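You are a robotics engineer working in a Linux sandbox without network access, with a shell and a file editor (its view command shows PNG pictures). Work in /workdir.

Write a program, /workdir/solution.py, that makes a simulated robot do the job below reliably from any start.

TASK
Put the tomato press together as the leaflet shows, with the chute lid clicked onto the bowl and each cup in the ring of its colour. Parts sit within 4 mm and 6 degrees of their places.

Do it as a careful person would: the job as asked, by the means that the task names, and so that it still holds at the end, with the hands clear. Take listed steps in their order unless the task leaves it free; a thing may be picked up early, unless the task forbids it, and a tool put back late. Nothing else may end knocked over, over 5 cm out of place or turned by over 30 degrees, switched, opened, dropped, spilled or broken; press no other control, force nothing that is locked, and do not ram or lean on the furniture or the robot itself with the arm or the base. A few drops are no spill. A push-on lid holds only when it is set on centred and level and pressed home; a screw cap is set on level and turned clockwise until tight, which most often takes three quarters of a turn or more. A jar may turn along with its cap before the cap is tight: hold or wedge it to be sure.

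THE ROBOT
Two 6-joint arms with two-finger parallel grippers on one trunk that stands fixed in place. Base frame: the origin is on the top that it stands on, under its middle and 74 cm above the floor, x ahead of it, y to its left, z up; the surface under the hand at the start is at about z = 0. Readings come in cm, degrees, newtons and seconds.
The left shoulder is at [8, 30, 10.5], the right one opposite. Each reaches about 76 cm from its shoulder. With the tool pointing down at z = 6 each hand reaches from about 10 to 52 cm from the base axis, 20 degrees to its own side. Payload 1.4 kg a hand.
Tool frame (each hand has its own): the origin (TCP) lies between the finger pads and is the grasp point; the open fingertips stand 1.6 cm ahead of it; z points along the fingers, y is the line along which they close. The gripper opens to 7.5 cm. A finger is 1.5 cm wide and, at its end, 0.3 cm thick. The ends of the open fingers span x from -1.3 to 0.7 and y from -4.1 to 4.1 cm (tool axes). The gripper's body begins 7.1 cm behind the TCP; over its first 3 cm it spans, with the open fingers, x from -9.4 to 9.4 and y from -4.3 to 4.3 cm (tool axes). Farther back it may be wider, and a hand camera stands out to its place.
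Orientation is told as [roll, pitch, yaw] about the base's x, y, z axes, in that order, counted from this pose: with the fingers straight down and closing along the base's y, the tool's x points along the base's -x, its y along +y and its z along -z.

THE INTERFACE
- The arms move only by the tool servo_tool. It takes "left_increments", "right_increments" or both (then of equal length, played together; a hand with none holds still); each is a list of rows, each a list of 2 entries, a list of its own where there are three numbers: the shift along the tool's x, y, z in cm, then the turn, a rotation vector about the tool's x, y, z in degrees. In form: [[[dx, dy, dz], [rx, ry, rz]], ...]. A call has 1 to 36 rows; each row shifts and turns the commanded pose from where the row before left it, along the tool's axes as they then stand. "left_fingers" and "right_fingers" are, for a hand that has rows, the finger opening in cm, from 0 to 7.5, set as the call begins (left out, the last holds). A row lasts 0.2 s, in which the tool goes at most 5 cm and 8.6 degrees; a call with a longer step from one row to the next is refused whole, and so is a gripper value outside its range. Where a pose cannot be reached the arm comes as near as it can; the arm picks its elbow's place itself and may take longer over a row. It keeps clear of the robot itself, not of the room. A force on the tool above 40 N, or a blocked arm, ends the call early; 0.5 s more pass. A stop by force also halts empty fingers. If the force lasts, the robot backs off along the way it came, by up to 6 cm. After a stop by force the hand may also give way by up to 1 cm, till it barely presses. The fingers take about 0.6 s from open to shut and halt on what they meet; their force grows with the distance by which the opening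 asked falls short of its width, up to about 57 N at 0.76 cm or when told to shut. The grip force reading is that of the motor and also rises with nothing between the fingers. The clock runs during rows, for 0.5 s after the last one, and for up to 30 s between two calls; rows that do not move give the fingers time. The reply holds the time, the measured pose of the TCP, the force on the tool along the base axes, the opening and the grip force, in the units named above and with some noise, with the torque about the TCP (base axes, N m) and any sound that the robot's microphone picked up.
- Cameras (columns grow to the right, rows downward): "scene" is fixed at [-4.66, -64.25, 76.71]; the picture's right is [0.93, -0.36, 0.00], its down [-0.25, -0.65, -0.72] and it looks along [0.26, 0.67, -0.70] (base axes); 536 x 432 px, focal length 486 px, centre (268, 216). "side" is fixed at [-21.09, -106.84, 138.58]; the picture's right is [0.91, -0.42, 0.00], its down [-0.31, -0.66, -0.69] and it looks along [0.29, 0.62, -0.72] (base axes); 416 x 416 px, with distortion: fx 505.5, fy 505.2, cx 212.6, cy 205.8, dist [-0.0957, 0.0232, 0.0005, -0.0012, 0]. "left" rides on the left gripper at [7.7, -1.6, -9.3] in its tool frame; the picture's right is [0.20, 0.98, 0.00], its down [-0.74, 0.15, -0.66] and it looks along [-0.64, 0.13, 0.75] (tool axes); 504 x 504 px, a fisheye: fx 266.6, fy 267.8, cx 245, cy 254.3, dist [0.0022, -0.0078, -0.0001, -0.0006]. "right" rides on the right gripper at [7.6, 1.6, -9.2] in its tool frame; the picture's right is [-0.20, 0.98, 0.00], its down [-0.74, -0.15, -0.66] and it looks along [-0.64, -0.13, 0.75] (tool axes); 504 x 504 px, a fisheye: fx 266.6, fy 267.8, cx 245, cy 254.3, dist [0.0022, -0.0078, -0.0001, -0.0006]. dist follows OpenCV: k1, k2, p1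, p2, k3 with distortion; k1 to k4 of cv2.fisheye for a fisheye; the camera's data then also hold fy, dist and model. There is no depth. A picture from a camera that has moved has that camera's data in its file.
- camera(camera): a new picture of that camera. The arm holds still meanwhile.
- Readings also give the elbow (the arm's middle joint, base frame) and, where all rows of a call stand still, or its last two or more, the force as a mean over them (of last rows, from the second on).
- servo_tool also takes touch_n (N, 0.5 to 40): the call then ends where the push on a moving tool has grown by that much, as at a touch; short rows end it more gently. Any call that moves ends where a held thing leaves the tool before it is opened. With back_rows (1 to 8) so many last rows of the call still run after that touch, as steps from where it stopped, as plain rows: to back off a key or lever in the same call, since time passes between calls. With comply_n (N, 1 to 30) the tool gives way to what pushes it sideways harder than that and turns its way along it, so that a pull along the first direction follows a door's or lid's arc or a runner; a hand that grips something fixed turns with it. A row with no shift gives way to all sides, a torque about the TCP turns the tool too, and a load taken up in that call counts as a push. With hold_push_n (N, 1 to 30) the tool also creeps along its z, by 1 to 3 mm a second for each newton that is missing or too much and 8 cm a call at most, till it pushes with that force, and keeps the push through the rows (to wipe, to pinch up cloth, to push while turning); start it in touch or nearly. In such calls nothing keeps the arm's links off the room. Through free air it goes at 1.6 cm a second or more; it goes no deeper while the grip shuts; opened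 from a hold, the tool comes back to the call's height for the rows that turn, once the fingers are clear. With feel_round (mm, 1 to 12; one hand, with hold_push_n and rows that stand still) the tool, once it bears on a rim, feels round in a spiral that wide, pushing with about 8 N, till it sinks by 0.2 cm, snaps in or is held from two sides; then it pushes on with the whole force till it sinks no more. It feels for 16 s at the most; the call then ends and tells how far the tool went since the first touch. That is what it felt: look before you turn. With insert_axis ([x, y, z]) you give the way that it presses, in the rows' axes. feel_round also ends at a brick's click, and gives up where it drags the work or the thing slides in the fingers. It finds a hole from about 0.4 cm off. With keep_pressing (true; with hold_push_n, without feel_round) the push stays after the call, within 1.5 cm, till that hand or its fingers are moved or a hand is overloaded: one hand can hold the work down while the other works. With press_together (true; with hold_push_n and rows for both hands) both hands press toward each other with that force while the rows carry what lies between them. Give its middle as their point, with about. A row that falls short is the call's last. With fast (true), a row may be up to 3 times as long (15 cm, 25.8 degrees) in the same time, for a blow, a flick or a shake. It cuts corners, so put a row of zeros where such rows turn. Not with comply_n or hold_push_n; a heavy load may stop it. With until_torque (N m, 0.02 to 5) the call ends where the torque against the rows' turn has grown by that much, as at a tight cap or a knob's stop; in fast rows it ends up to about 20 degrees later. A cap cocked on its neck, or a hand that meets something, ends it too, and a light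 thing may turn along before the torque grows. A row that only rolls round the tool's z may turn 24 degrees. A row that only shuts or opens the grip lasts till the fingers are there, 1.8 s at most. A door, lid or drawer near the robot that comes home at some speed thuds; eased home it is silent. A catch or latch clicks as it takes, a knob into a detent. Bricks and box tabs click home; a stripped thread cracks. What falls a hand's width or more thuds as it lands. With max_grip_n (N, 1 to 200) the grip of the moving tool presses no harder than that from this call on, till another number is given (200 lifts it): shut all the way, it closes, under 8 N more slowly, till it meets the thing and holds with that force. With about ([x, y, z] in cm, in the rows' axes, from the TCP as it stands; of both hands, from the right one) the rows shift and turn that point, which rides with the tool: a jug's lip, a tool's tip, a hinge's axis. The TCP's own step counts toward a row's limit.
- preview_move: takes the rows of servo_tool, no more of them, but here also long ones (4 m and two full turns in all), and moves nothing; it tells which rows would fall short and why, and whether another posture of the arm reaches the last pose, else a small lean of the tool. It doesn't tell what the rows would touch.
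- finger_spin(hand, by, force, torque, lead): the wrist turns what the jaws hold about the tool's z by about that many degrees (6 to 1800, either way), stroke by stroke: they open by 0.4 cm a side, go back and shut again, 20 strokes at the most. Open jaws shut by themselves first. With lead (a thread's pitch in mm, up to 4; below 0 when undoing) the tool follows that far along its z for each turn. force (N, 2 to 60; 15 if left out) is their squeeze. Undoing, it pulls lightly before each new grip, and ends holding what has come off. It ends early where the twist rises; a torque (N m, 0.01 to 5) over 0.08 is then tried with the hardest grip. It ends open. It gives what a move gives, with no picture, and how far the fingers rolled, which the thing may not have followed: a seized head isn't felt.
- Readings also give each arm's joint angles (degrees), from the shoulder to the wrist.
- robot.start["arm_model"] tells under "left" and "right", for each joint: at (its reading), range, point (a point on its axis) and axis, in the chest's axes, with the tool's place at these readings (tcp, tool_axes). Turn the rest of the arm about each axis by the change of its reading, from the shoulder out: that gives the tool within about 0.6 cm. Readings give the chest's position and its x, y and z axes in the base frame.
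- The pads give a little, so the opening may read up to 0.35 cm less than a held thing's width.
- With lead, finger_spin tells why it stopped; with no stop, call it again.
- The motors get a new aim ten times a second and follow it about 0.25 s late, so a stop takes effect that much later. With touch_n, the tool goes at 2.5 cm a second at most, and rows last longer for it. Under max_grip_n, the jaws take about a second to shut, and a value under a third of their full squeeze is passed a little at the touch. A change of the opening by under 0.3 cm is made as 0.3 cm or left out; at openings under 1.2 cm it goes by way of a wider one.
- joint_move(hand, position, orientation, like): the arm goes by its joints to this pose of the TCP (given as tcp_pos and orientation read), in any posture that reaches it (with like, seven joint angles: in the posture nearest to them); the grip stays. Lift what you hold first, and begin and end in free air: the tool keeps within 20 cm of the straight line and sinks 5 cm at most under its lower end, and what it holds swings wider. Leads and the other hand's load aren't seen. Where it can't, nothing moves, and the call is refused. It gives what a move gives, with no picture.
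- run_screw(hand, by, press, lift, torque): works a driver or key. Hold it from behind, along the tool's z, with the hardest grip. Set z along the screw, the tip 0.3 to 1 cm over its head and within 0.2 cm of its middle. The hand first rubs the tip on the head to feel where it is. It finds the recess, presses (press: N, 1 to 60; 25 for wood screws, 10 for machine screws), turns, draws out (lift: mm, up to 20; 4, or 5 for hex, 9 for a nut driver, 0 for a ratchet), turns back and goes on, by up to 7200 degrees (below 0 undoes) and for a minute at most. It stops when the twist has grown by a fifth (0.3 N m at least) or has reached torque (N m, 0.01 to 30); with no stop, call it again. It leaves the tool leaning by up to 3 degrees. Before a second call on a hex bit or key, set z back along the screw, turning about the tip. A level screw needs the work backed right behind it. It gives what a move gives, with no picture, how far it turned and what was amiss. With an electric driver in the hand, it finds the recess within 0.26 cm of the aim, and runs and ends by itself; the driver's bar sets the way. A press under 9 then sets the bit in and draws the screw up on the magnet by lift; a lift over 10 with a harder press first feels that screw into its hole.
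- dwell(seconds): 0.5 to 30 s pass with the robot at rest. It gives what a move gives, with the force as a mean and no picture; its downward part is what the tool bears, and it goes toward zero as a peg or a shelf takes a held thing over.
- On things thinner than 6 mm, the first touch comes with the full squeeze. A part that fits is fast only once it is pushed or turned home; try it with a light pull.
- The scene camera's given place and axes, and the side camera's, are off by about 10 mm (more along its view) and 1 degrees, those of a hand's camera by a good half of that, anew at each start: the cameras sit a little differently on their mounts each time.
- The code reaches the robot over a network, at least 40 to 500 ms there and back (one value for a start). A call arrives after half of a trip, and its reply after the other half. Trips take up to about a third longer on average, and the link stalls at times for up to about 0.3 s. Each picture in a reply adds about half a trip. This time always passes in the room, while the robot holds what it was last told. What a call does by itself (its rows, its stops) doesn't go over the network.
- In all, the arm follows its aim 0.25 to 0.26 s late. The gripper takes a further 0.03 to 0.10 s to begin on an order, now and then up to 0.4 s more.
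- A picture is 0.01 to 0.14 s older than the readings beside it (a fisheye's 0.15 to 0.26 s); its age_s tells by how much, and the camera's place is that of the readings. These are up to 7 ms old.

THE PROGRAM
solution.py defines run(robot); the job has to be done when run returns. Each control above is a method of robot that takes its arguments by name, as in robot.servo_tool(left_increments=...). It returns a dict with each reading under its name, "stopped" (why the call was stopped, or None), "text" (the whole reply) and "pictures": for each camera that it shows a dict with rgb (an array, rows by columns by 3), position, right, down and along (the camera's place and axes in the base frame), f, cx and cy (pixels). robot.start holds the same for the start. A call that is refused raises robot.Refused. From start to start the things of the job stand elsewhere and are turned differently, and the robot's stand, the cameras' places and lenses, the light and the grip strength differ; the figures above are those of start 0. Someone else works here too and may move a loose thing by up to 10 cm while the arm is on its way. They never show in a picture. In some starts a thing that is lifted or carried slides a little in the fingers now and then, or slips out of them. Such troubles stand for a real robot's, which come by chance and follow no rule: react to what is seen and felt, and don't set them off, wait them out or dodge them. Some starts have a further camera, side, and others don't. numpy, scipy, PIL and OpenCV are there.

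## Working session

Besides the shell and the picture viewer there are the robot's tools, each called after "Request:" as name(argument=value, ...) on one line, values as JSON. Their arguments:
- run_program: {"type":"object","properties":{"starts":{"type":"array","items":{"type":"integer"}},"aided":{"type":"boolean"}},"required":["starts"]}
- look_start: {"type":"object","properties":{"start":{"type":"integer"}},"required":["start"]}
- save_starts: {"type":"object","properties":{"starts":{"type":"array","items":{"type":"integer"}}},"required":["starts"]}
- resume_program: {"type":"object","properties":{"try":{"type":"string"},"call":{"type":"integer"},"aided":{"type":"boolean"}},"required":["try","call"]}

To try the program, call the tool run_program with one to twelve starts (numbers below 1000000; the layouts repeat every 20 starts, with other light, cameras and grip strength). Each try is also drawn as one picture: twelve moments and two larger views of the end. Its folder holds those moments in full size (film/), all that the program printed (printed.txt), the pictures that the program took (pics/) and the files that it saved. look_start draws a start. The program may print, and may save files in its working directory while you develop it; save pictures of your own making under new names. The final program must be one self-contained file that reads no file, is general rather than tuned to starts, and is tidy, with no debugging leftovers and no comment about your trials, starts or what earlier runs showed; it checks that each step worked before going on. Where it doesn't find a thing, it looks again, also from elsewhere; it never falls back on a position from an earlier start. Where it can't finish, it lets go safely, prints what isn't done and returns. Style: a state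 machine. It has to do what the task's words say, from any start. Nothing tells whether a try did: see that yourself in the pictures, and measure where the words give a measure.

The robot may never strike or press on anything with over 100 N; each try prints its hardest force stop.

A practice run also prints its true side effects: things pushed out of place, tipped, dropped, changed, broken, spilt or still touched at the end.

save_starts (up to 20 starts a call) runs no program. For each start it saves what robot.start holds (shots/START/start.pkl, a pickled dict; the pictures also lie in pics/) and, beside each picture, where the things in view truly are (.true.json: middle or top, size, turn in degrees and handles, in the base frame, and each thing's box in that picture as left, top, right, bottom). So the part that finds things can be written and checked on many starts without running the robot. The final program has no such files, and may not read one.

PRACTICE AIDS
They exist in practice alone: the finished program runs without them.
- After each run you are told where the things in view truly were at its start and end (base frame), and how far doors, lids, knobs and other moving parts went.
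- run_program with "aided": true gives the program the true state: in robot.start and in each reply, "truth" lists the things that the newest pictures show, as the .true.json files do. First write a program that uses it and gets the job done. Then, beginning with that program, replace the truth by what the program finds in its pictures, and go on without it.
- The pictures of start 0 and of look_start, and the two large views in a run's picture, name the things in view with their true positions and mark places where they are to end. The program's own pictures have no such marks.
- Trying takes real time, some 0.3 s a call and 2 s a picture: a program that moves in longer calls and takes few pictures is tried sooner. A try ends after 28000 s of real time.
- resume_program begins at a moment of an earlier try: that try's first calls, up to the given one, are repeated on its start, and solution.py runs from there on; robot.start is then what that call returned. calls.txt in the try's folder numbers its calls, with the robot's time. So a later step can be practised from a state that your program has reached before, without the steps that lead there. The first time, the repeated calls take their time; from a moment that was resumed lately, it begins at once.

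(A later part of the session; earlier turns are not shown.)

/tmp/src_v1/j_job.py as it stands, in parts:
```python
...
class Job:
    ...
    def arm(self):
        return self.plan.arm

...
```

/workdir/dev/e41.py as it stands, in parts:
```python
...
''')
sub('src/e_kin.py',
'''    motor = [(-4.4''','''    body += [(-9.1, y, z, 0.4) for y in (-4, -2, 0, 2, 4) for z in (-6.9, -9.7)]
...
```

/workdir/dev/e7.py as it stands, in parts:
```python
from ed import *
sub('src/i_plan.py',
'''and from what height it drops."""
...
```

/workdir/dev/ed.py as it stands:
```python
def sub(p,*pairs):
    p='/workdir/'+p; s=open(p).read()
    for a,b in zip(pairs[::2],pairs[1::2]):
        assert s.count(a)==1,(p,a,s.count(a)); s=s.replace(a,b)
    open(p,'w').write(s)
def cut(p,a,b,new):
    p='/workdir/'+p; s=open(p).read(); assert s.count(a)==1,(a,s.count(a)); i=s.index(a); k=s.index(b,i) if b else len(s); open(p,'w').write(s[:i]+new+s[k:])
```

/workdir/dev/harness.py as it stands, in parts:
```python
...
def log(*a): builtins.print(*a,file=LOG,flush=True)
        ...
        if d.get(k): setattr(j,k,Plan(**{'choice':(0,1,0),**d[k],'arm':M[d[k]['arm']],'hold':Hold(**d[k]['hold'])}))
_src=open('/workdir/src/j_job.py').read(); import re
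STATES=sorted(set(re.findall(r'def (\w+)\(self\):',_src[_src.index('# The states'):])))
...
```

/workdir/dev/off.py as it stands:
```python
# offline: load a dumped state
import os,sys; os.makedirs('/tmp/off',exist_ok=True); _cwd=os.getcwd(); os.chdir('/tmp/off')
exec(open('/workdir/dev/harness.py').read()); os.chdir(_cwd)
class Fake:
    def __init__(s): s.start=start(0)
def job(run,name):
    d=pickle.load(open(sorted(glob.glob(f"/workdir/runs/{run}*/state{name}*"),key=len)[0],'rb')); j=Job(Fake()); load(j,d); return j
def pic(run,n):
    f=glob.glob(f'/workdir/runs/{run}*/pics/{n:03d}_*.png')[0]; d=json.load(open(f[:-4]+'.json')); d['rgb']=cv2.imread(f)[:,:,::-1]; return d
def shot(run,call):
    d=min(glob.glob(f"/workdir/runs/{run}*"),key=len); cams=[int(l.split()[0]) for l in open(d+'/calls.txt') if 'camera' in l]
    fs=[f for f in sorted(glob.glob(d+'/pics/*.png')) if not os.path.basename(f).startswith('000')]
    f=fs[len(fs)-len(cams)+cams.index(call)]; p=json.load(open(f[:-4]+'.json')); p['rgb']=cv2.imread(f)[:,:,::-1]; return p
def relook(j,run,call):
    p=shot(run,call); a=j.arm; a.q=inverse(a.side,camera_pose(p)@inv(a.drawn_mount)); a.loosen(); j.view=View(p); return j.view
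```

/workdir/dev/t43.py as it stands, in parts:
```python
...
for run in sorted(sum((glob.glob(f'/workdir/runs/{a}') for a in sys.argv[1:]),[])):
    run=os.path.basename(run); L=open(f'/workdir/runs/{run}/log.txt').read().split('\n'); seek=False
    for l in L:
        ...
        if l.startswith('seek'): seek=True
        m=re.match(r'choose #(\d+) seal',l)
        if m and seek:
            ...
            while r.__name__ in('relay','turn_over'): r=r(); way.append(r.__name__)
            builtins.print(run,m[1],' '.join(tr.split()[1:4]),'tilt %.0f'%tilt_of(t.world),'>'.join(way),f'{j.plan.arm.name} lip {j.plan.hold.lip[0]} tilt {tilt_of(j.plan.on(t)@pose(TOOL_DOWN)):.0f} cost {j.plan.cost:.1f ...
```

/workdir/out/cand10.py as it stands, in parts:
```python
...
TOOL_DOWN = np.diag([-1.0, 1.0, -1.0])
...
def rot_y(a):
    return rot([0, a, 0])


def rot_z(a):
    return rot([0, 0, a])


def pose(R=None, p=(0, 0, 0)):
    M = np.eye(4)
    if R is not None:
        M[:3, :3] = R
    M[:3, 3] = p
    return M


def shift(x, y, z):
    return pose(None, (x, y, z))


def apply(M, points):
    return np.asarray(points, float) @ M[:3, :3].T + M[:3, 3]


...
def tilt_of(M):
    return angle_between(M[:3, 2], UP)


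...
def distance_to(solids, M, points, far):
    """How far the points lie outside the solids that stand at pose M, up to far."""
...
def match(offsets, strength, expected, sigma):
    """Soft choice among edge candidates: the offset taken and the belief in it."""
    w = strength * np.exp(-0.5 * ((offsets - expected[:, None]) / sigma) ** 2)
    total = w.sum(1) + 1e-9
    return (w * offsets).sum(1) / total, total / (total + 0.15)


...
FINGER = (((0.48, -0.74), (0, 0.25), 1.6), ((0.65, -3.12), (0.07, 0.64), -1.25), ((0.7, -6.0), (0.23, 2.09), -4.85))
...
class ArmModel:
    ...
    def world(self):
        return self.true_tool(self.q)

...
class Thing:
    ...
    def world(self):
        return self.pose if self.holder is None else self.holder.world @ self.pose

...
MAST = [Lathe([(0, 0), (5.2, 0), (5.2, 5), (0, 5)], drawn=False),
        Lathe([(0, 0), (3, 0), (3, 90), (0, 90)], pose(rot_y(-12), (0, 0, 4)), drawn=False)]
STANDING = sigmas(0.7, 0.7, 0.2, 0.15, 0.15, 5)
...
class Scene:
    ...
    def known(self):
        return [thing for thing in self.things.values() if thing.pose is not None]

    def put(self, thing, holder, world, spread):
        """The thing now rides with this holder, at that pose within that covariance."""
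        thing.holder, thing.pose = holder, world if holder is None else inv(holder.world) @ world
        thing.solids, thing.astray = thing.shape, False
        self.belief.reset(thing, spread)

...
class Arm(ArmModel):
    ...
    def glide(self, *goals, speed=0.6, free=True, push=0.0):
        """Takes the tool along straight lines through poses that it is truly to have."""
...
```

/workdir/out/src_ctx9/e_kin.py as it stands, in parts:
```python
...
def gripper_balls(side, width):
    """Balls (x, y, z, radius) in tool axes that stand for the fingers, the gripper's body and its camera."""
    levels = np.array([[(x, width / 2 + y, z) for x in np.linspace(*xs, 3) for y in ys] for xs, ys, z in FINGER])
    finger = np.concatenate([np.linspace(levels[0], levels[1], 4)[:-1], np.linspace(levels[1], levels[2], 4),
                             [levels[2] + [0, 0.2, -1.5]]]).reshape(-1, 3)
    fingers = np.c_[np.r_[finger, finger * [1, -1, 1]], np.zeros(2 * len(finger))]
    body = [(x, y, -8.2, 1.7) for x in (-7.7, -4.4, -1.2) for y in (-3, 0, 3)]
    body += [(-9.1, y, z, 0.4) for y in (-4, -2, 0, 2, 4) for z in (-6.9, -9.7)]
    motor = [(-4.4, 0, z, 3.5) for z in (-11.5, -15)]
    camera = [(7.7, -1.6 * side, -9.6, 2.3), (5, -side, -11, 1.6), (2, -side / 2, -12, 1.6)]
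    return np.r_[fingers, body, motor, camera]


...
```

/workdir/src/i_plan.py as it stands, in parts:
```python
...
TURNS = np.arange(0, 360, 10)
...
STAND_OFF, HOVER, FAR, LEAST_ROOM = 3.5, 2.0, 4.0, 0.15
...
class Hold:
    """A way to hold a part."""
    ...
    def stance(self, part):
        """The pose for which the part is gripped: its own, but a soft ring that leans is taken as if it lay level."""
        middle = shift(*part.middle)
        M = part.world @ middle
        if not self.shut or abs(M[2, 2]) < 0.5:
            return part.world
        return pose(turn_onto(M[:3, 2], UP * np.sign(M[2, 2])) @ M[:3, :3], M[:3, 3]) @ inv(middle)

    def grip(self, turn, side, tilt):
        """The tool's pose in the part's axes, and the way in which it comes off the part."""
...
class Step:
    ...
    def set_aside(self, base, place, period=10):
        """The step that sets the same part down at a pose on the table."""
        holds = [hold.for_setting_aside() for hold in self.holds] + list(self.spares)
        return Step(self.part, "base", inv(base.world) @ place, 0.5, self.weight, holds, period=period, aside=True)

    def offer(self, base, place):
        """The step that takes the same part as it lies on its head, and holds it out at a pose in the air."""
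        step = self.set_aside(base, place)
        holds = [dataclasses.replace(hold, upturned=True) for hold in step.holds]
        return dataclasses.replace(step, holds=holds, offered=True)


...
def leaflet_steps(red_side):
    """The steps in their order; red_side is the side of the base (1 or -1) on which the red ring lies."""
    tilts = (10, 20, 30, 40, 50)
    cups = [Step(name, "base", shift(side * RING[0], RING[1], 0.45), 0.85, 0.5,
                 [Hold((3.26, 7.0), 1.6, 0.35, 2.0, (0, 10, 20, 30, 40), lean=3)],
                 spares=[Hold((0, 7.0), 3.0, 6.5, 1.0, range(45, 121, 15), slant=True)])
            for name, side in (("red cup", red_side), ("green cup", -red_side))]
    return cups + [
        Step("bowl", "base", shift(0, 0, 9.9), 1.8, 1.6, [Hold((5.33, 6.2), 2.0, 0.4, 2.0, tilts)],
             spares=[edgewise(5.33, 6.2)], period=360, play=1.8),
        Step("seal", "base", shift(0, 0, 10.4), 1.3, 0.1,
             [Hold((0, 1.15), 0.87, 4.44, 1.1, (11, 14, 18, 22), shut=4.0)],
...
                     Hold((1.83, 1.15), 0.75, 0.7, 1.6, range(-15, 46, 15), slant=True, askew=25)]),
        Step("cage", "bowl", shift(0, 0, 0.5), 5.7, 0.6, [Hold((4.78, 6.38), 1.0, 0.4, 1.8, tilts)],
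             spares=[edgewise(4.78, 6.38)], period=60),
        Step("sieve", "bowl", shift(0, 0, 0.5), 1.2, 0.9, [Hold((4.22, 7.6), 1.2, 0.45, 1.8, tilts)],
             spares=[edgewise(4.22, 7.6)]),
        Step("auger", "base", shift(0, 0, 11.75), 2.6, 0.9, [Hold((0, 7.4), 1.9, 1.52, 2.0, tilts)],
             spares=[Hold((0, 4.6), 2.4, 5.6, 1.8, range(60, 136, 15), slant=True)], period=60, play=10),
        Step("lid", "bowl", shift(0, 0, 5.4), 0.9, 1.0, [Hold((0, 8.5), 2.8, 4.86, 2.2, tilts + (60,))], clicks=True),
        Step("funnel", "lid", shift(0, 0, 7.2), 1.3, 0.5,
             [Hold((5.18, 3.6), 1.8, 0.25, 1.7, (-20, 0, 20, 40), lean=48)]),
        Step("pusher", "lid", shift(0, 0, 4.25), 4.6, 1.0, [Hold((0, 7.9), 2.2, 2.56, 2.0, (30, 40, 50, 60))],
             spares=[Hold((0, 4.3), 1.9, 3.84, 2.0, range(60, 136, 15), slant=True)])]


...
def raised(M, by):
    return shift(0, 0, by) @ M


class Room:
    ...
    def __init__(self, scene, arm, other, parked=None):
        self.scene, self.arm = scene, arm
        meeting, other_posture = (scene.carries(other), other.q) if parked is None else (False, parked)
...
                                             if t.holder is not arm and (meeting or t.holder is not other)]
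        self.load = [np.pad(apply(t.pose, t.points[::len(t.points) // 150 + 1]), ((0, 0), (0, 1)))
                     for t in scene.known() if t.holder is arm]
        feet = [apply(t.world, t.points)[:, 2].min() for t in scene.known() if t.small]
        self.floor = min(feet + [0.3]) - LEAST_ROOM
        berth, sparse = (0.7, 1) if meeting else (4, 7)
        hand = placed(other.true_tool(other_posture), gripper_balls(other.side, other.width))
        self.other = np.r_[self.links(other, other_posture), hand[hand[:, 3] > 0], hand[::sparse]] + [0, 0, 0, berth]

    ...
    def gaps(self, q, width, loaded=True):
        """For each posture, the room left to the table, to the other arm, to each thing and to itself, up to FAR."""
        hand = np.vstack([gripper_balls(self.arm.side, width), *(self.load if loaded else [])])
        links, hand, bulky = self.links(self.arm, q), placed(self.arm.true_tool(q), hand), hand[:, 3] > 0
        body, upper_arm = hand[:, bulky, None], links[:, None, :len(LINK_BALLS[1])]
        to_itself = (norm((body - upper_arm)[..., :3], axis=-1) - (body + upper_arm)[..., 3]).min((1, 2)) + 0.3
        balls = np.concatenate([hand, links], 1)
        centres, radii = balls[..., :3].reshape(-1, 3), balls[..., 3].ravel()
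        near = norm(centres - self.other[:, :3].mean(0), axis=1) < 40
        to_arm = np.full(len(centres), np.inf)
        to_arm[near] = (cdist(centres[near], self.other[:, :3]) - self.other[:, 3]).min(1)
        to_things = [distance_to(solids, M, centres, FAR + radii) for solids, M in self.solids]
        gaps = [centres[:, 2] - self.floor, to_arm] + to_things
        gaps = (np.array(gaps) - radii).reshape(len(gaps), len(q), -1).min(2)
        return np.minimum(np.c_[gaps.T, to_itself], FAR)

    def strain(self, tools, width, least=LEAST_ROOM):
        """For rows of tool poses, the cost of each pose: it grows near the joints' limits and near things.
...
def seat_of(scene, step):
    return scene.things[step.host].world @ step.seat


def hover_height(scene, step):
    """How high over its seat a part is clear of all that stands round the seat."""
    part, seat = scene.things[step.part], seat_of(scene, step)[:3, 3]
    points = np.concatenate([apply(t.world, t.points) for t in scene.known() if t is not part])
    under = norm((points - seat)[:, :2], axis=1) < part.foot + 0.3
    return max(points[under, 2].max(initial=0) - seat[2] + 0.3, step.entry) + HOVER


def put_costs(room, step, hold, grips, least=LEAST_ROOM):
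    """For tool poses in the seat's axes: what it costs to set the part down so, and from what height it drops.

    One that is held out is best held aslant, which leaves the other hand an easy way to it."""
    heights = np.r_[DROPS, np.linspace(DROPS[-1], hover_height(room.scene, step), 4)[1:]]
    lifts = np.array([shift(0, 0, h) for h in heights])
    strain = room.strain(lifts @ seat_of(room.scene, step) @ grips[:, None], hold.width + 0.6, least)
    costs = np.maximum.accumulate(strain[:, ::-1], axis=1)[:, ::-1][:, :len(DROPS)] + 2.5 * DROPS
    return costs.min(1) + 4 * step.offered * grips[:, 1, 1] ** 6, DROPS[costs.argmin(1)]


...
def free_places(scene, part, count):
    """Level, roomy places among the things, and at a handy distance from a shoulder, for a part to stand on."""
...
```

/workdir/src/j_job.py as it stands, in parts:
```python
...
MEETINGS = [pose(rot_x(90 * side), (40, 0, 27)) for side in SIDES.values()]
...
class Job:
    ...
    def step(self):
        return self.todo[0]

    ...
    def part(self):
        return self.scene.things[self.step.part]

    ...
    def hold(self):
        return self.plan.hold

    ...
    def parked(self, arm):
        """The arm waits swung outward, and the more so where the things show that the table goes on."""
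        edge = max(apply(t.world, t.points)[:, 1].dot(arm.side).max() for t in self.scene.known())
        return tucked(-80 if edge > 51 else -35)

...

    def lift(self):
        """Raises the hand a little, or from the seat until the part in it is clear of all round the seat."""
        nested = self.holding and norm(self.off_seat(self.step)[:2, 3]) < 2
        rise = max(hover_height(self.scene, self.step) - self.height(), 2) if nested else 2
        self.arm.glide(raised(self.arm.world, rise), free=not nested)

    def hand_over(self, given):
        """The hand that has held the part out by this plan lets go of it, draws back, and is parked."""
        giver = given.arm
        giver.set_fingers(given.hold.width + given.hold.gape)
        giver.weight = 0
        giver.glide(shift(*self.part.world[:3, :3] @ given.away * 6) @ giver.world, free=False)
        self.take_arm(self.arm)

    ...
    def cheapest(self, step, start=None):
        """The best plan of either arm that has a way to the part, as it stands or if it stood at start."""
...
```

```bash
cd /workdir/dev && export OMP_NUM_THREADS=1 OPENBLAS_NUM_THREADS=1 && cat > t45.py <<'E'
from off import *
import builtins,sys
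print=lambda *a,**k:None
def dense(width):
    levels=np.array([[(x,width/2+y,z) for x in np.linspace(*xs,4) for y in ys] for xs,ys,z in FINGER])
    f=np.concatenate([np.linspace(levels[0],levels[1],12),np.linspace(levels[1],levels[2],15)]).reshape(-1,3)
    return np.r_[f,f*[1,-1,1]]
def takes(j,a,hold,also=None):
    room=j.room(a); part=j.part; best=(-9,)
    obs=[j.scene.base,j.scene.things['bowl'],part]
    for tilt,side in itertools.product(hold.tilts,(-1,1) if hold.lip[0] else (1,)):
        grips,aways=(np.array(v) for v in zip(*(hold.grip(turn,side,tilt) for turn in TURNS)))
        backs=np.array([[shift(*away*d) for d in (0,hold.depth,hold.depth+STAND_OFF)] for away in aways])
        tools=hold.stance(part)@backs@grips[:,None]
        take=room.strain(tools,hold.width+hold.gape,-.2).max(1)
        for k in np.flatnonzero(np.isfinite(take)):
            P=np.concatenate([apply(hold.stance(part)@shift(*aways[k]*d)@grips[k],dense(hold.width+hold.gape)) for d in (0,1,2,3.5)])
            g=[distance_to(o.bulk,o.world,P,2).min() for o in obs]
            if also:
                P=apply(tools[k,0],dense(also)); g[:2]=np.minimum(g[:2],[distance_to(o.bulk,o.world,P,2).min() for o in obs[:2]])
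            s=min(g[0],g[1],g[2]+.15)
            if s>best[0]: best=(s,*g,tilt,tilt_of(tools[k,0]@pose(TOOL_DOWN)),(tools[k,0]@[0,0,1.6,1]-j.scene.base.world[:,3])[:3].round(1))
    return best
j=job(sys.argv[1],sys.argv[2]); t=j.part; j.todo=[x for x in j.todo if not x.aside]
for a in j.arms.values(): a.q=j.parked(a)
B=j.scene.base.world
for az in map(int,sys.argv[3:]):
    R=rot_z(az)@rot_y(24); c=B[:3,3]*[1,1,0]+rot_z(az)@[2.95,0,11.7]
    j.scene.put(t,None,pose(R,c-R@t.middle),STANDING)
    builtins.print('az',az)
    T=range(-20,51,10)
    for name,h,also in [(f'pinch{k}',Hold((1.83,1.15),0.7,0.7,1.0,T,slant=True,askew=k),None) for k in (-25,0,25)]+[('insideL',Hold((0,1.15),0.8,0,0.4,T,slant=True,shut=1),2.2),('across',Hold((0,1.15),0.87,4.44,0.8,T,shut=4),None)]:
        out=[]
        for a in j.arms.values():
            b=takes(j,a,h,also); out.append('-' if b[0]==-9 else '%.2f (%.2f %.2f %.2f) t %d/%.0f %s'%b)
        builtins.print('  ',name,' | '.join(out),flush=True)
E
(python t45.py 027_start9 101_choose 0 90 148 > /tmp/a.txt & python t45.py 027_start9 101_choose 180 225 270 > /tmp/b.txt; wait; cat /tmp/a.txt /tmp/b.txt)
```

```text
az 0
   pinch-25 -0.04 (-0.04 -0.03 -0.02) t 10/18 [ 4.8 -0.6 10.8] | -
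   pinch0 -0.04 (0.18 -0.04 -0.10) t 40/26 [ 1.8 -1.4 12. ] | -0.09 (0.11 0.40 -0.24) t 50/28 [ 2.4  1.8 11.7]
   pinch25 0.18 (0.25 0.47 0.03) t 40/23 [ 2.  -1.2 12. ] | 0.02 (0.02 1.12 0.02) t 50/33 [ 2.1  1.2 11.9]
   insideL -0.11 (0.03 -0.11 -0.22) t 30/30 [ 2.9  0.  11.4] | -0.13 (0.03 -0.13 -0.22) t 30/30 [ 2.9 -0.  11.4]
   across 0.15 (1.14 0.15 0.41) t 40/40 [ 3.   0.  11.3] | 0.15 (1.14 0.15 0.41) t 40/40 [ 3.   0.  11.3]
az 90
   pinch-25 0.14 (0.67 0.16 -0.01) t 20/20 [-0.1  4.9 10.8] | -
   pinch0 -0.04 (0.16 -0.04 -0.10) t 40/26 [ 1.4  1.8 12. ] | -0.09 (0.16 0.40 -0.24) t 50/28 [ 1.8  2.4 11.7]
   pinch25 0.17 (0.17 0.58 0.07) t -10/12 [-1.4  2.3 12. ] | 0.17 (0.31 0.39 0.02) t 50/31 [ 1.4  2.3 11.8]
   insideL -0.10 (0.21 -0.10 -0.10) t 10/10 [ 0.   3.1 11.5] | -0.13 (-0.09 -0.13 -0.24) t 30/30 [-0.   2.9 11.4]
   across -0.15 (1.31 -0.15 0.38) t 20/20 [ 0.   3.1 11.4] | 0.14 (1.12 0.14 0.41) t 40/40 [ 0.   3.  11.3]
az 148
   pinch-25 -0.11 (0.79 -0.11 -0.07) t 0/8 [-3.8  3.  10.8] | -0.16 (0.46 -0.16 -0.01) t 20/35 [-0.6  2.5 12.1]
   pinch0 -0.06 (0.46 -0.06 -0.07) t -10/15 [-1.3  2.9 11.8] | -0.04 (0.19 -0.04 -0.10) t 40/26 [-0.8  2.2 12. ]
   pinch25 -0.06 (0.46 -0.06 0.09) t 0/20 [-1.2  2.3 12. ] | -0.07 (0.50 -0.07 0.09) t 0/20 [-2.6  0.  12. ]
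   insideL -0.09 (0.25 -0.09 -0.10) t 10/10 [-2.7  1.7 11.5] | -0.14 (-0.10 -0.14 -0.24) t 30/30 [-2.5  1.5 11.4]
   across -0.14 (0.19 -0.14 0.35) t 10/10 [-2.7  1.5 11.4] | -0.17 (0.54 -0.17 0.35) t 40/40 [-2.4  1.6 11.3]
az 180
   pinch-25 0.14 (0.66 0.14 -0.01) t 20/20 [-4.9  0.1 10.8] | 0.04 (0.60 0.08 -0.11) t 30/26 [-4.8 -0.4 10.8]
   pinch0 -0.05 (0.46 -0.05 -0.07) t -10/15 [-2.6  1.8 11.8] | -0.14 (0.01 -0.14 0.09) t 20/22 [-1.4  0.8 12.2]
   pinch25 0.12 (0.12 0.57 0.07) t -10/12 [-2.3  1.4 12. ] | -0.08 (0.48 -0.08 0.09) t 0/20 [-2.2 -1.3 12. ]
   insideL -0.08 (0.26 -0.08 -0.10) t 10/10 [-3.1  0.  11.5] | -0.15 (0.26 -0.15 -0.14) t 30/30 [-3.  -0.  11.4]
   across -0.16 (1.04 -0.16 0.36) t 50/50 [-2.8 -0.1 11.3] | -0.17 (0.93 -0.17 0.35) t 30/30 [-3.  -0.  11.4]
az 225
   pinch-25 -0.06 (0.70 -0.06 -0.02) t 10/18 [-3.  -3.8 10.8] | -0.16 (0.38 -0.16 -0.07) t 0/46 [-0.  -2.2 12.3]
   pinch0 -0.05 (0.45 -0.05 -0.07) t -10/15 [-0.6 -3.1 11.8] | -0.16 (0.27 -0.16 0.15) t 10/21 [-1.5 -0.4 12.3]
   pinch25 0.16 (0.16 0.58 0.07) t -10/12 [-2.6 -0.6 12. ] | -0.16 (0.31 -0.16 0.05) t 30/42 [-0.7 -1.8 12.1]
   insideL -0.14 (-0.10 -0.14 -0.24) t 30/30 [-2.1 -2.  11.4] | -0.16 (0.66 -0.16 0.15) t 30/30 [-2.1 -2.1 11.4]
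   across -0.15 (0.20 -0.15 0.35) t 10/10 [-2.3 -2.1 11.4] | -0.15 (1.20 -0.15 0.41) t 30/30 [-2.1 -2.1 11.4]
az 270
   pinch-25 0.14 (0.67 0.14 -0.01) t 20/20 [-0.1 -4.9 10.8] | -0.04 (0.64 -0.04 -0.01) t 20/24 [ 0.3 -4.9 10.8]
   pinch0 -0.04 (0.16 -0.04 -0.10) t 40/26 [ 1.4 -1.8 12. ] | -0.13 (-0.06 -0.13 0.09) t 20/22 [ 0.8 -1.4 12.2]
   pinch25 0.18 (0.20 0.47 0.03) t 40/23 [ 1.2 -2.  12. ] | -0.09 (0.31 -0.09 0.09) t 10/26 [-1.1 -2.  12.1]
   insideL -0.12 (0.41 -0.12 -0.19) t 20/20 [ 0.  -2.8 11.4] | -0.15 (0.23 -0.15 -0.14) t 30/30 [-0.  -3.  11.4]
   across 0.13 (1.12 0.13 0.41) t 40/40 [ 0.  -3.  11.3] | -0.16 (0.54 -0.16 0.35) t 40/40 [ 0.  -2.9 11.3]
```

```bash
cd /workdir/dev && export OMP_NUM_THREADS=1 OPENBLAS_NUM_THREADS=1 && sed -e 's/^    T=range(-20,51,10)/    T=range(-30,61,6)/' -e "s/for name,h,also in .*/for name,h,also in [(f'pinch{k}',Hold((1.83,1.15),0.65,0.7,1.0,T,slant=True,askew=k),None) for k in (-35,-20,12,25,38)]:/" t45.py > t46.py && (python t46.py 027_start9 101_choose 115 135 > /tmp/a.txt & python t46.py 027_start9 101_choose 150 165 > /tmp/b.txt; wait; cat /tmp/a.txt /tmp/b.txt)
```

```text
az 115
   pinch-35 -0.17 (0.13 -0.17 -0.12) t 12/61 [-1.3  0.6 12.6] | -0.16 (0.83 -0.16 -0.16) t 30/32 [ 0.8  3.6 11.7]
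   pinch-20 0.16 (0.71 0.16 0.04) t 18/18 [-2.2  4.3 10.8] | 0.02 (0.65 0.02 -0.13) t 36/28 [-2.6  3.9 10.8]
   pinch12 0.19 (0.21 0.19 0.13) t -6/13 [ 0.4  2.6 12. ] | 0.03 (0.30 1.04 -0.12) t 54/33 [ 0.4  2.7 11.9]
   pinch25 0.25 (0.30 0.32 0.10) t -6/15 [-2.2  1.4 12. ] | 0.08 (0.28 0.27 -0.07) t 60/40 [ 0.4  3.6 11.5]
   pinch38 -0.10 (0.18 -0.10 -0.10) t 6/28 [-1.9  1.4 12.2] | 0.06 (0.06 0.37 -0.06) t -18/21 [-2.2  1.6 12.1]
az 135
   pinch-35 -0.16 (0.89 -0.16 -0.11) t 6/49 [-0.4  3.5 11.8] | -0.16 (0.84 -0.16 -0.16) t 30/32 [-0.5  3.6 11.7]
   pinch-20 0.13 (0.75 0.13 0.05) t 12/16 [-3.3  3.5 10.8] | -0.08 (0.65 -0.08 -0.01) t 24/24 [-3.5  3.3 10.8]
   pinch12 0.18 (0.50 0.40 0.03) t -12/9 [-2.9  0.6 11.9] | 0.02 (0.35 0.60 -0.13) t 60/39 [-0.7  3.6 11.5]
   pinch25 0.12 (0.18 0.12 0.12) t 6/22 [-2.2  0.6 12.1] | 0.12 (0.18 0.12 0.12) t 6/22 [-2.2  0.6 12.1]
   pinch38 -0.16 (0.83 -0.16 -0.05) t 42/75 [-1.1  3.  11.7] | 0.05 (0.21 0.05 -0.08) t -12/22 [-2.6  0.7 12.1]
az 150
   pinch-35 -0.17 (0.42 -0.17 -0.18) t 0/53 [-0.7  2.5 12.3] | -0.15 (0.84 -0.15 -0.16) t 30/32 [-1.4  3.4 11.7]
   pinch-20 -0.10 (0.85 -0.10 0.02) t 6/18 [-3.6  3.1 10.9] | -0.13 (0.39 -0.13 -0.01) t 24/34 [-0.7  2.1 12.2]
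   pinch12 0.18 (0.51 0.40 0.03) t -12/9 [-2.9 -0.2 11.9] | -0.15 (0.32 -0.15 0.16) t 24/37 [-1.9  0.  12.2]
   pinch25 0.11 (0.13 0.11 0.12) t 6/22 [-1.1  2.  12.1] | 0.12 (0.17 0.12 0.12) t 6/22 [-2.3 -0.  12.1]
   pinch38 -0.16 (0.78 -0.16 -0.04) t 30/53 [-1.3  2.  12.1] | -0.05 (-0.05 0.10 -0.11) t 0/24 [-2.4  0.1 12.2]
az 165
   pinch-35 -0.16 (0.43 -0.16 -0.18) t 0/53 [-2.3 -1.3 12.3] | -0.16 (0.84 -0.16 -0.12) t 12/39 [-1.8  2.7 12. ]
   pinch-20 0.10 (0.75 0.10 0.05) t 12/16 [-4.7  1.1 10.8] | 0.07 (0.69 0.07 -0.01) t 24/20 [-4.7  0.8 10.8]
   pinch12 0.18 (0.53 0.38 0.03) t -12/9 [-1.9  2.2 11.9] | -0.15 (0.31 -0.15 0.16) t 24/37 [-1.8 -0.5 12.2]
   pinch25 0.24 (0.24 0.32 0.10) t -6/15 [-1.8  1.9 12. ] | 0.12 (0.16 0.12 0.12) t 6/22 [-2.2 -0.6 12.1]
   pinch38 -0.12 (0.35 -0.12 -0.09) t 12/33 [-1.7  1.5 12.2] | -0.09 (0.15 -0.09 -0.10) t 6/28 [-2.3 -0.5 12.2]
```

```bash
cd /workdir/dev && export OMP_NUM_THREADS=1 OPENBLAS_NUM_THREADS=1 && cat > ed1.py <<'E'
from ed import *
sub('src/e_kin.py',"np.linspace(levels[0], levels[1], 4)[:-1], np.linspace(levels[1], levels[2], 4),","np.linspace(levels[0], levels[1], 7)[:-1], np.linspace(levels[1], levels[2], 8),")
sub('src/i_plan.py','''             spares=[Hold((1.83, 1.15), 0.75, 0.7, 1.5, range(-15, 46, 15)),
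                     Hold((1.83, 1.15), 0.75, 0.7, 1.6, range(-15, 46, 15), slant=True, askew=25)]),''',
'''             spares=[Hold((1.83, 1.15), 0.7, 0.7, 1.4, (-12, -5, 5, 15, 30, 45), slant=True, askew=askew)
                     for askew in (0, 12, 25)]),''',
'''        self.solids = [(MAST, np.eye(4))] + [(t.bulk, t.world) for t in scene.known()
                                             if t.holder is not arm and (meeting or t.holder is not other)]''',
'''        self.solids = [(MAST, np.eye(4), 0)] + [(t.bulk, t.world, LEAST_ROOM * t.flat) for t in scene.known()
                                                if t.holder is not arm and (meeting or t.holder is not other)]''',
"to_things = [distance_to(solids, M, centres, FAR + radii) for solids, M in self.solids]","to_things = [distance_to(solids, M, centres, FAR + radii) + give for solids, M, give in self.solids]")
cut('src/i_plan.py','def hover_height','def put_costs','''def clear_height(scene, part, place):
    """The height at which a part that rises from this place is clear of all that stands round it."""
    points = np.concatenate([apply(t.world, t.points) for t in scene.known() if t is not part])
    under = norm((points - place[:3, 3])[:, :2], axis=1) < part.foot + 0.3
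    return points[under, 2].max(initial=0) + 0.3 + HOVER


def hover_height(scene, step):
    """How high over its seat a part is clear of all that stands round the seat."""
    seat = seat_of(scene, step)
    return max(clear_height(scene, scene.things[step.part], seat) - seat[2, 3], step.entry + HOVER)


''')
cut('src/j_job.py','    def lift(self):','    def hand_over','''    def lift(self):
        """Raises the hand a little, and until the part in it is clear of all that stands round it."""
        rise = clear_height(self.scene, self.part, self.part.world) - self.part.world[2, 3] if self.holding else 0
        self.arm.glide(raised(self.arm.world, max(rise, 2)), free=rise < 4)

''')
E
python ed1.py; cat > t47.py <<'E'
from off import *
import builtins,sys
print=lambda *a,**k:None
for run in sys.argv[1:]:
  st=[re.match(r'choose #(\d+) seal',l) for l in open(f'/workdir/runs/{run}/log.txt')]; st=[m[1] for m in st if m][0]
  j=job(run,f'{int(st):03d}_choose'); t=j.part; todo=list(j.todo)
  for a in j.arms.values(): a.q=j.parked(a)
  B=j.scene.base.world; builtins.print(run,B[:2,3].round(0))
  place=free_places(j.scene,t,1)[0]
  for az in range(0,360,40):
    out=[]
    for flip in (0,180):
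        R=rot_z(az)@rot_y(24+flip); c=B[:3,3]*[1,1,0]+rot_z(az)@[2.95,0,11.7]
        j.scene.put(t,None,pose(R,c-R@t.middle),STANDING); t0=time.time()
        p=j.cheapest(j.step.offer(j.scene.base,MEETINGS[0]) if flip else j.step.set_aside(j.scene.base,place))
        out.append(f'{p.arm.name[0]} lip {p.hold.lip[0]} askew {p.hold.askew} t {p.choice[2]} cost {p.cost:.0f}' if p else '-')
    builtins.print('  az',az,out,f'{time.time()-t0:.0f}s',flush=True)
E
(python t47.py 027_start9 027_start12 > /tmp/a.txt & python t47.py 027_start14 027_start16 > /tmp/b.txt; wait; cat /tmp/a.txt /tmp/b.txt)
```

```text
027_start9 [36.  9.]
  az 0 ['l lip 1.83 askew 12 t 45 cost 16', 'l lip 1.83 askew 12 t 45 cost 12'] 5s
  az 40 ['l lip 1.83 askew 12 t 45 cost 16', 'l lip 1.83 askew 12 t 45 cost 12'] 4s
  az 80 ['l lip 1.83 askew 12 t -12 cost 15', 'l lip 1.83 askew 12 t -12 cost 12'] 5s
  az 120 ['l lip 1.83 askew 12 t -12 cost 15', 'l lip 1.83 askew 12 t -12 cost 12'] 5s
  az 160 ['l lip 1.83 askew 12 t -12 cost 15', 'l lip 1.83 askew 12 t -12 cost 13'] 5s
  az 200 ['l lip 1.83 askew 12 t -12 cost 16', 'l lip 1.83 askew 12 t -12 cost 13'] 6s
  az 240 ['l lip 1.83 askew 12 t 45 cost 17', 'l lip 1.83 askew 25 t -12 cost 14'] 5s
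  az 280 ['l lip 1.83 askew 12 t 45 cost 17', 'l lip 1.83 askew 25 t 45 cost 13'] 4s
  az 320 ['l lip 1.83 askew 12 t 45 cost 16', 'l lip 1.83 askew 25 t 45 cost 12'] 3s
027_start12 [31. 19.]
  az 0 ['l lip 1.83 askew 12 t 45 cost 15', 'l lip 1.83 askew 12 t 45 cost 12'] 2s
  az 40 ['l lip 1.83 askew 12 t 45 cost 15', 'l lip 1.83 askew 12 t 45 cost 12'] 2s
  az 80 ['l lip 1.83 askew 12 t -12 cost 14', 'l lip 1.83 askew 12 t 45 cost 12'] 3s
  az 120 ['l lip 1.83 askew 12 t -12 cost 14', 'l lip 1.83 askew 12 t -12 cost 12'] 4s
  az 160 ['l lip 1.83 askew 12 t -12 cost 14', 'l lip 1.83 askew 12 t -12 cost 13'] 3s
  az 200 ['l lip 1.83 askew 12 t -12 cost 15', 'l lip 1.83 askew 12 t -12 cost 13'] 4s
  az 240 ['l lip 1.83 askew 12 t -12 cost 15', 'l lip 1.83 askew 12 t -12 cost 14'] 5s
  az 280 ['l lip 1.83 askew 12 t 45 cost 16', 'l lip 1.83 askew 25 t -12 cost 15'] 3s
  az 320 ['l lip 1.83 askew 12 t 45 cost 16', 'l lip 1.83 askew 12 t 45 cost 13'] 5s
027_start14 [ 40. -21.]
  az 0 ['r lip 1.83 askew 12 t 45 cost 15', '-'] 3s
  az 40 ['r lip 1.83 askew 12 t 45 cost 15', '-'] 3s
  az 80 ['r lip 1.83 askew 12 t 45 cost 15', '-'] 6s
  az 120 ['r lip 1.83 askew 12 t -12 cost 15', '-'] 6s
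  az 160 ['r lip 1.83 askew 12 t -12 cost 15', '-'] 7s
  az 200 ['r lip 1.83 askew 12 t -12 cost 15', '-'] 6s
  az 240 ['r lip 1.83 askew 12 t -12 cost 15', '-'] 3s
  az 280 ['r lip 1.83 askew 12 t -12 cost 16', '-'] 3s
  az 320 ['r lip 1.83 askew 12 t 45 cost 16', '-'] 2s
027_start16 [ 44. -27.]
  az 0 ['r lip 1.83 askew 12 t 45 cost 15', '-'] 2s
  az 40 ['r lip 1.83 askew 12 t 45 cost 15', '-'] 2s
  az 80 ['r lip 1.83 askew 12 t 45 cost 16', '-'] 3s
  az 120 ['r lip 1.83 askew 25 t -12 cost 18', '-'] 3s
  az 160 ['r lip 1.83 askew 12 t -12 cost 15', '-'] 4s
  az 200 ['r lip 1.83 askew 12 t -12 cost 16', '-'] 3s
  az 240 ['-', '-'] 3s
  az 280 ['r lip 1.83 askew 12 t 45 cost 16', '-'] 2s
  az 320 ['r lip 1.83 askew 12 t 45 cost 15', '-'] 2s
```

```bash
cd /workdir && ls out | head -50 && cat dev/cfg.json && cat dev/drop2.py && wc -l src/*.py && cmp solution.py out/cand10.py && echo same
```

```text
__pycache__
a.png
b.png
c.png
cand10.py
fallback1.py
final.py
scene0.png
scene1.png
scene2.png
scene3.png
src_ctx9
{}
# dev: lets the seal go somewhere in its carry, several times
RNG=np.random.default_rng(int(abs(time.time()*1000))%10**6)
_fol=Arm.follow
def follow(s,postures,*a,**k):
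    if ST.get('drop') and ST['state']=='carry':
        h=ST.pop('drop'); P=np.array(postures); n=min(max(int(h*len(P)),2),len(P)-5)
        _fol(s,P[:n]); _fol(s,P[n:n+3],fingers=6.0); log('DROPPED at row',n,'of',len(P),f2(forward(s.side,P[n])[:3,3]))
        return _fol(s,P[n+3:],fingers=4.0)
    return _fol(s,postures,*a,**k)
Arm.follow=follow
_grasp=Job.grasp; ST['left']=CFG.get('times',3)
def grasp(j):
    r=_grasp(j)
    if r.__name__=='carry' and j.step.part=='seal' and not j.step.aside and ST['left']:
        ST['drop']=RNG.uniform(*CFG.get('span',(.1,.6))); ST['left']-=1; j.setbacks=0
    return r
Job.grasp=grasp
    97 src/a_geom.py
   258 src/b_shapes.py
   212 src/c_vision.py
    86 src/d_parts.py
    99 src/e_kin.py
   183 src/f_belief.py
   303 src/g_scene.py
   151 src/h_arm.py
   331 src/i_plan.py
   559 src/j_job.py
  2279 total
same
```

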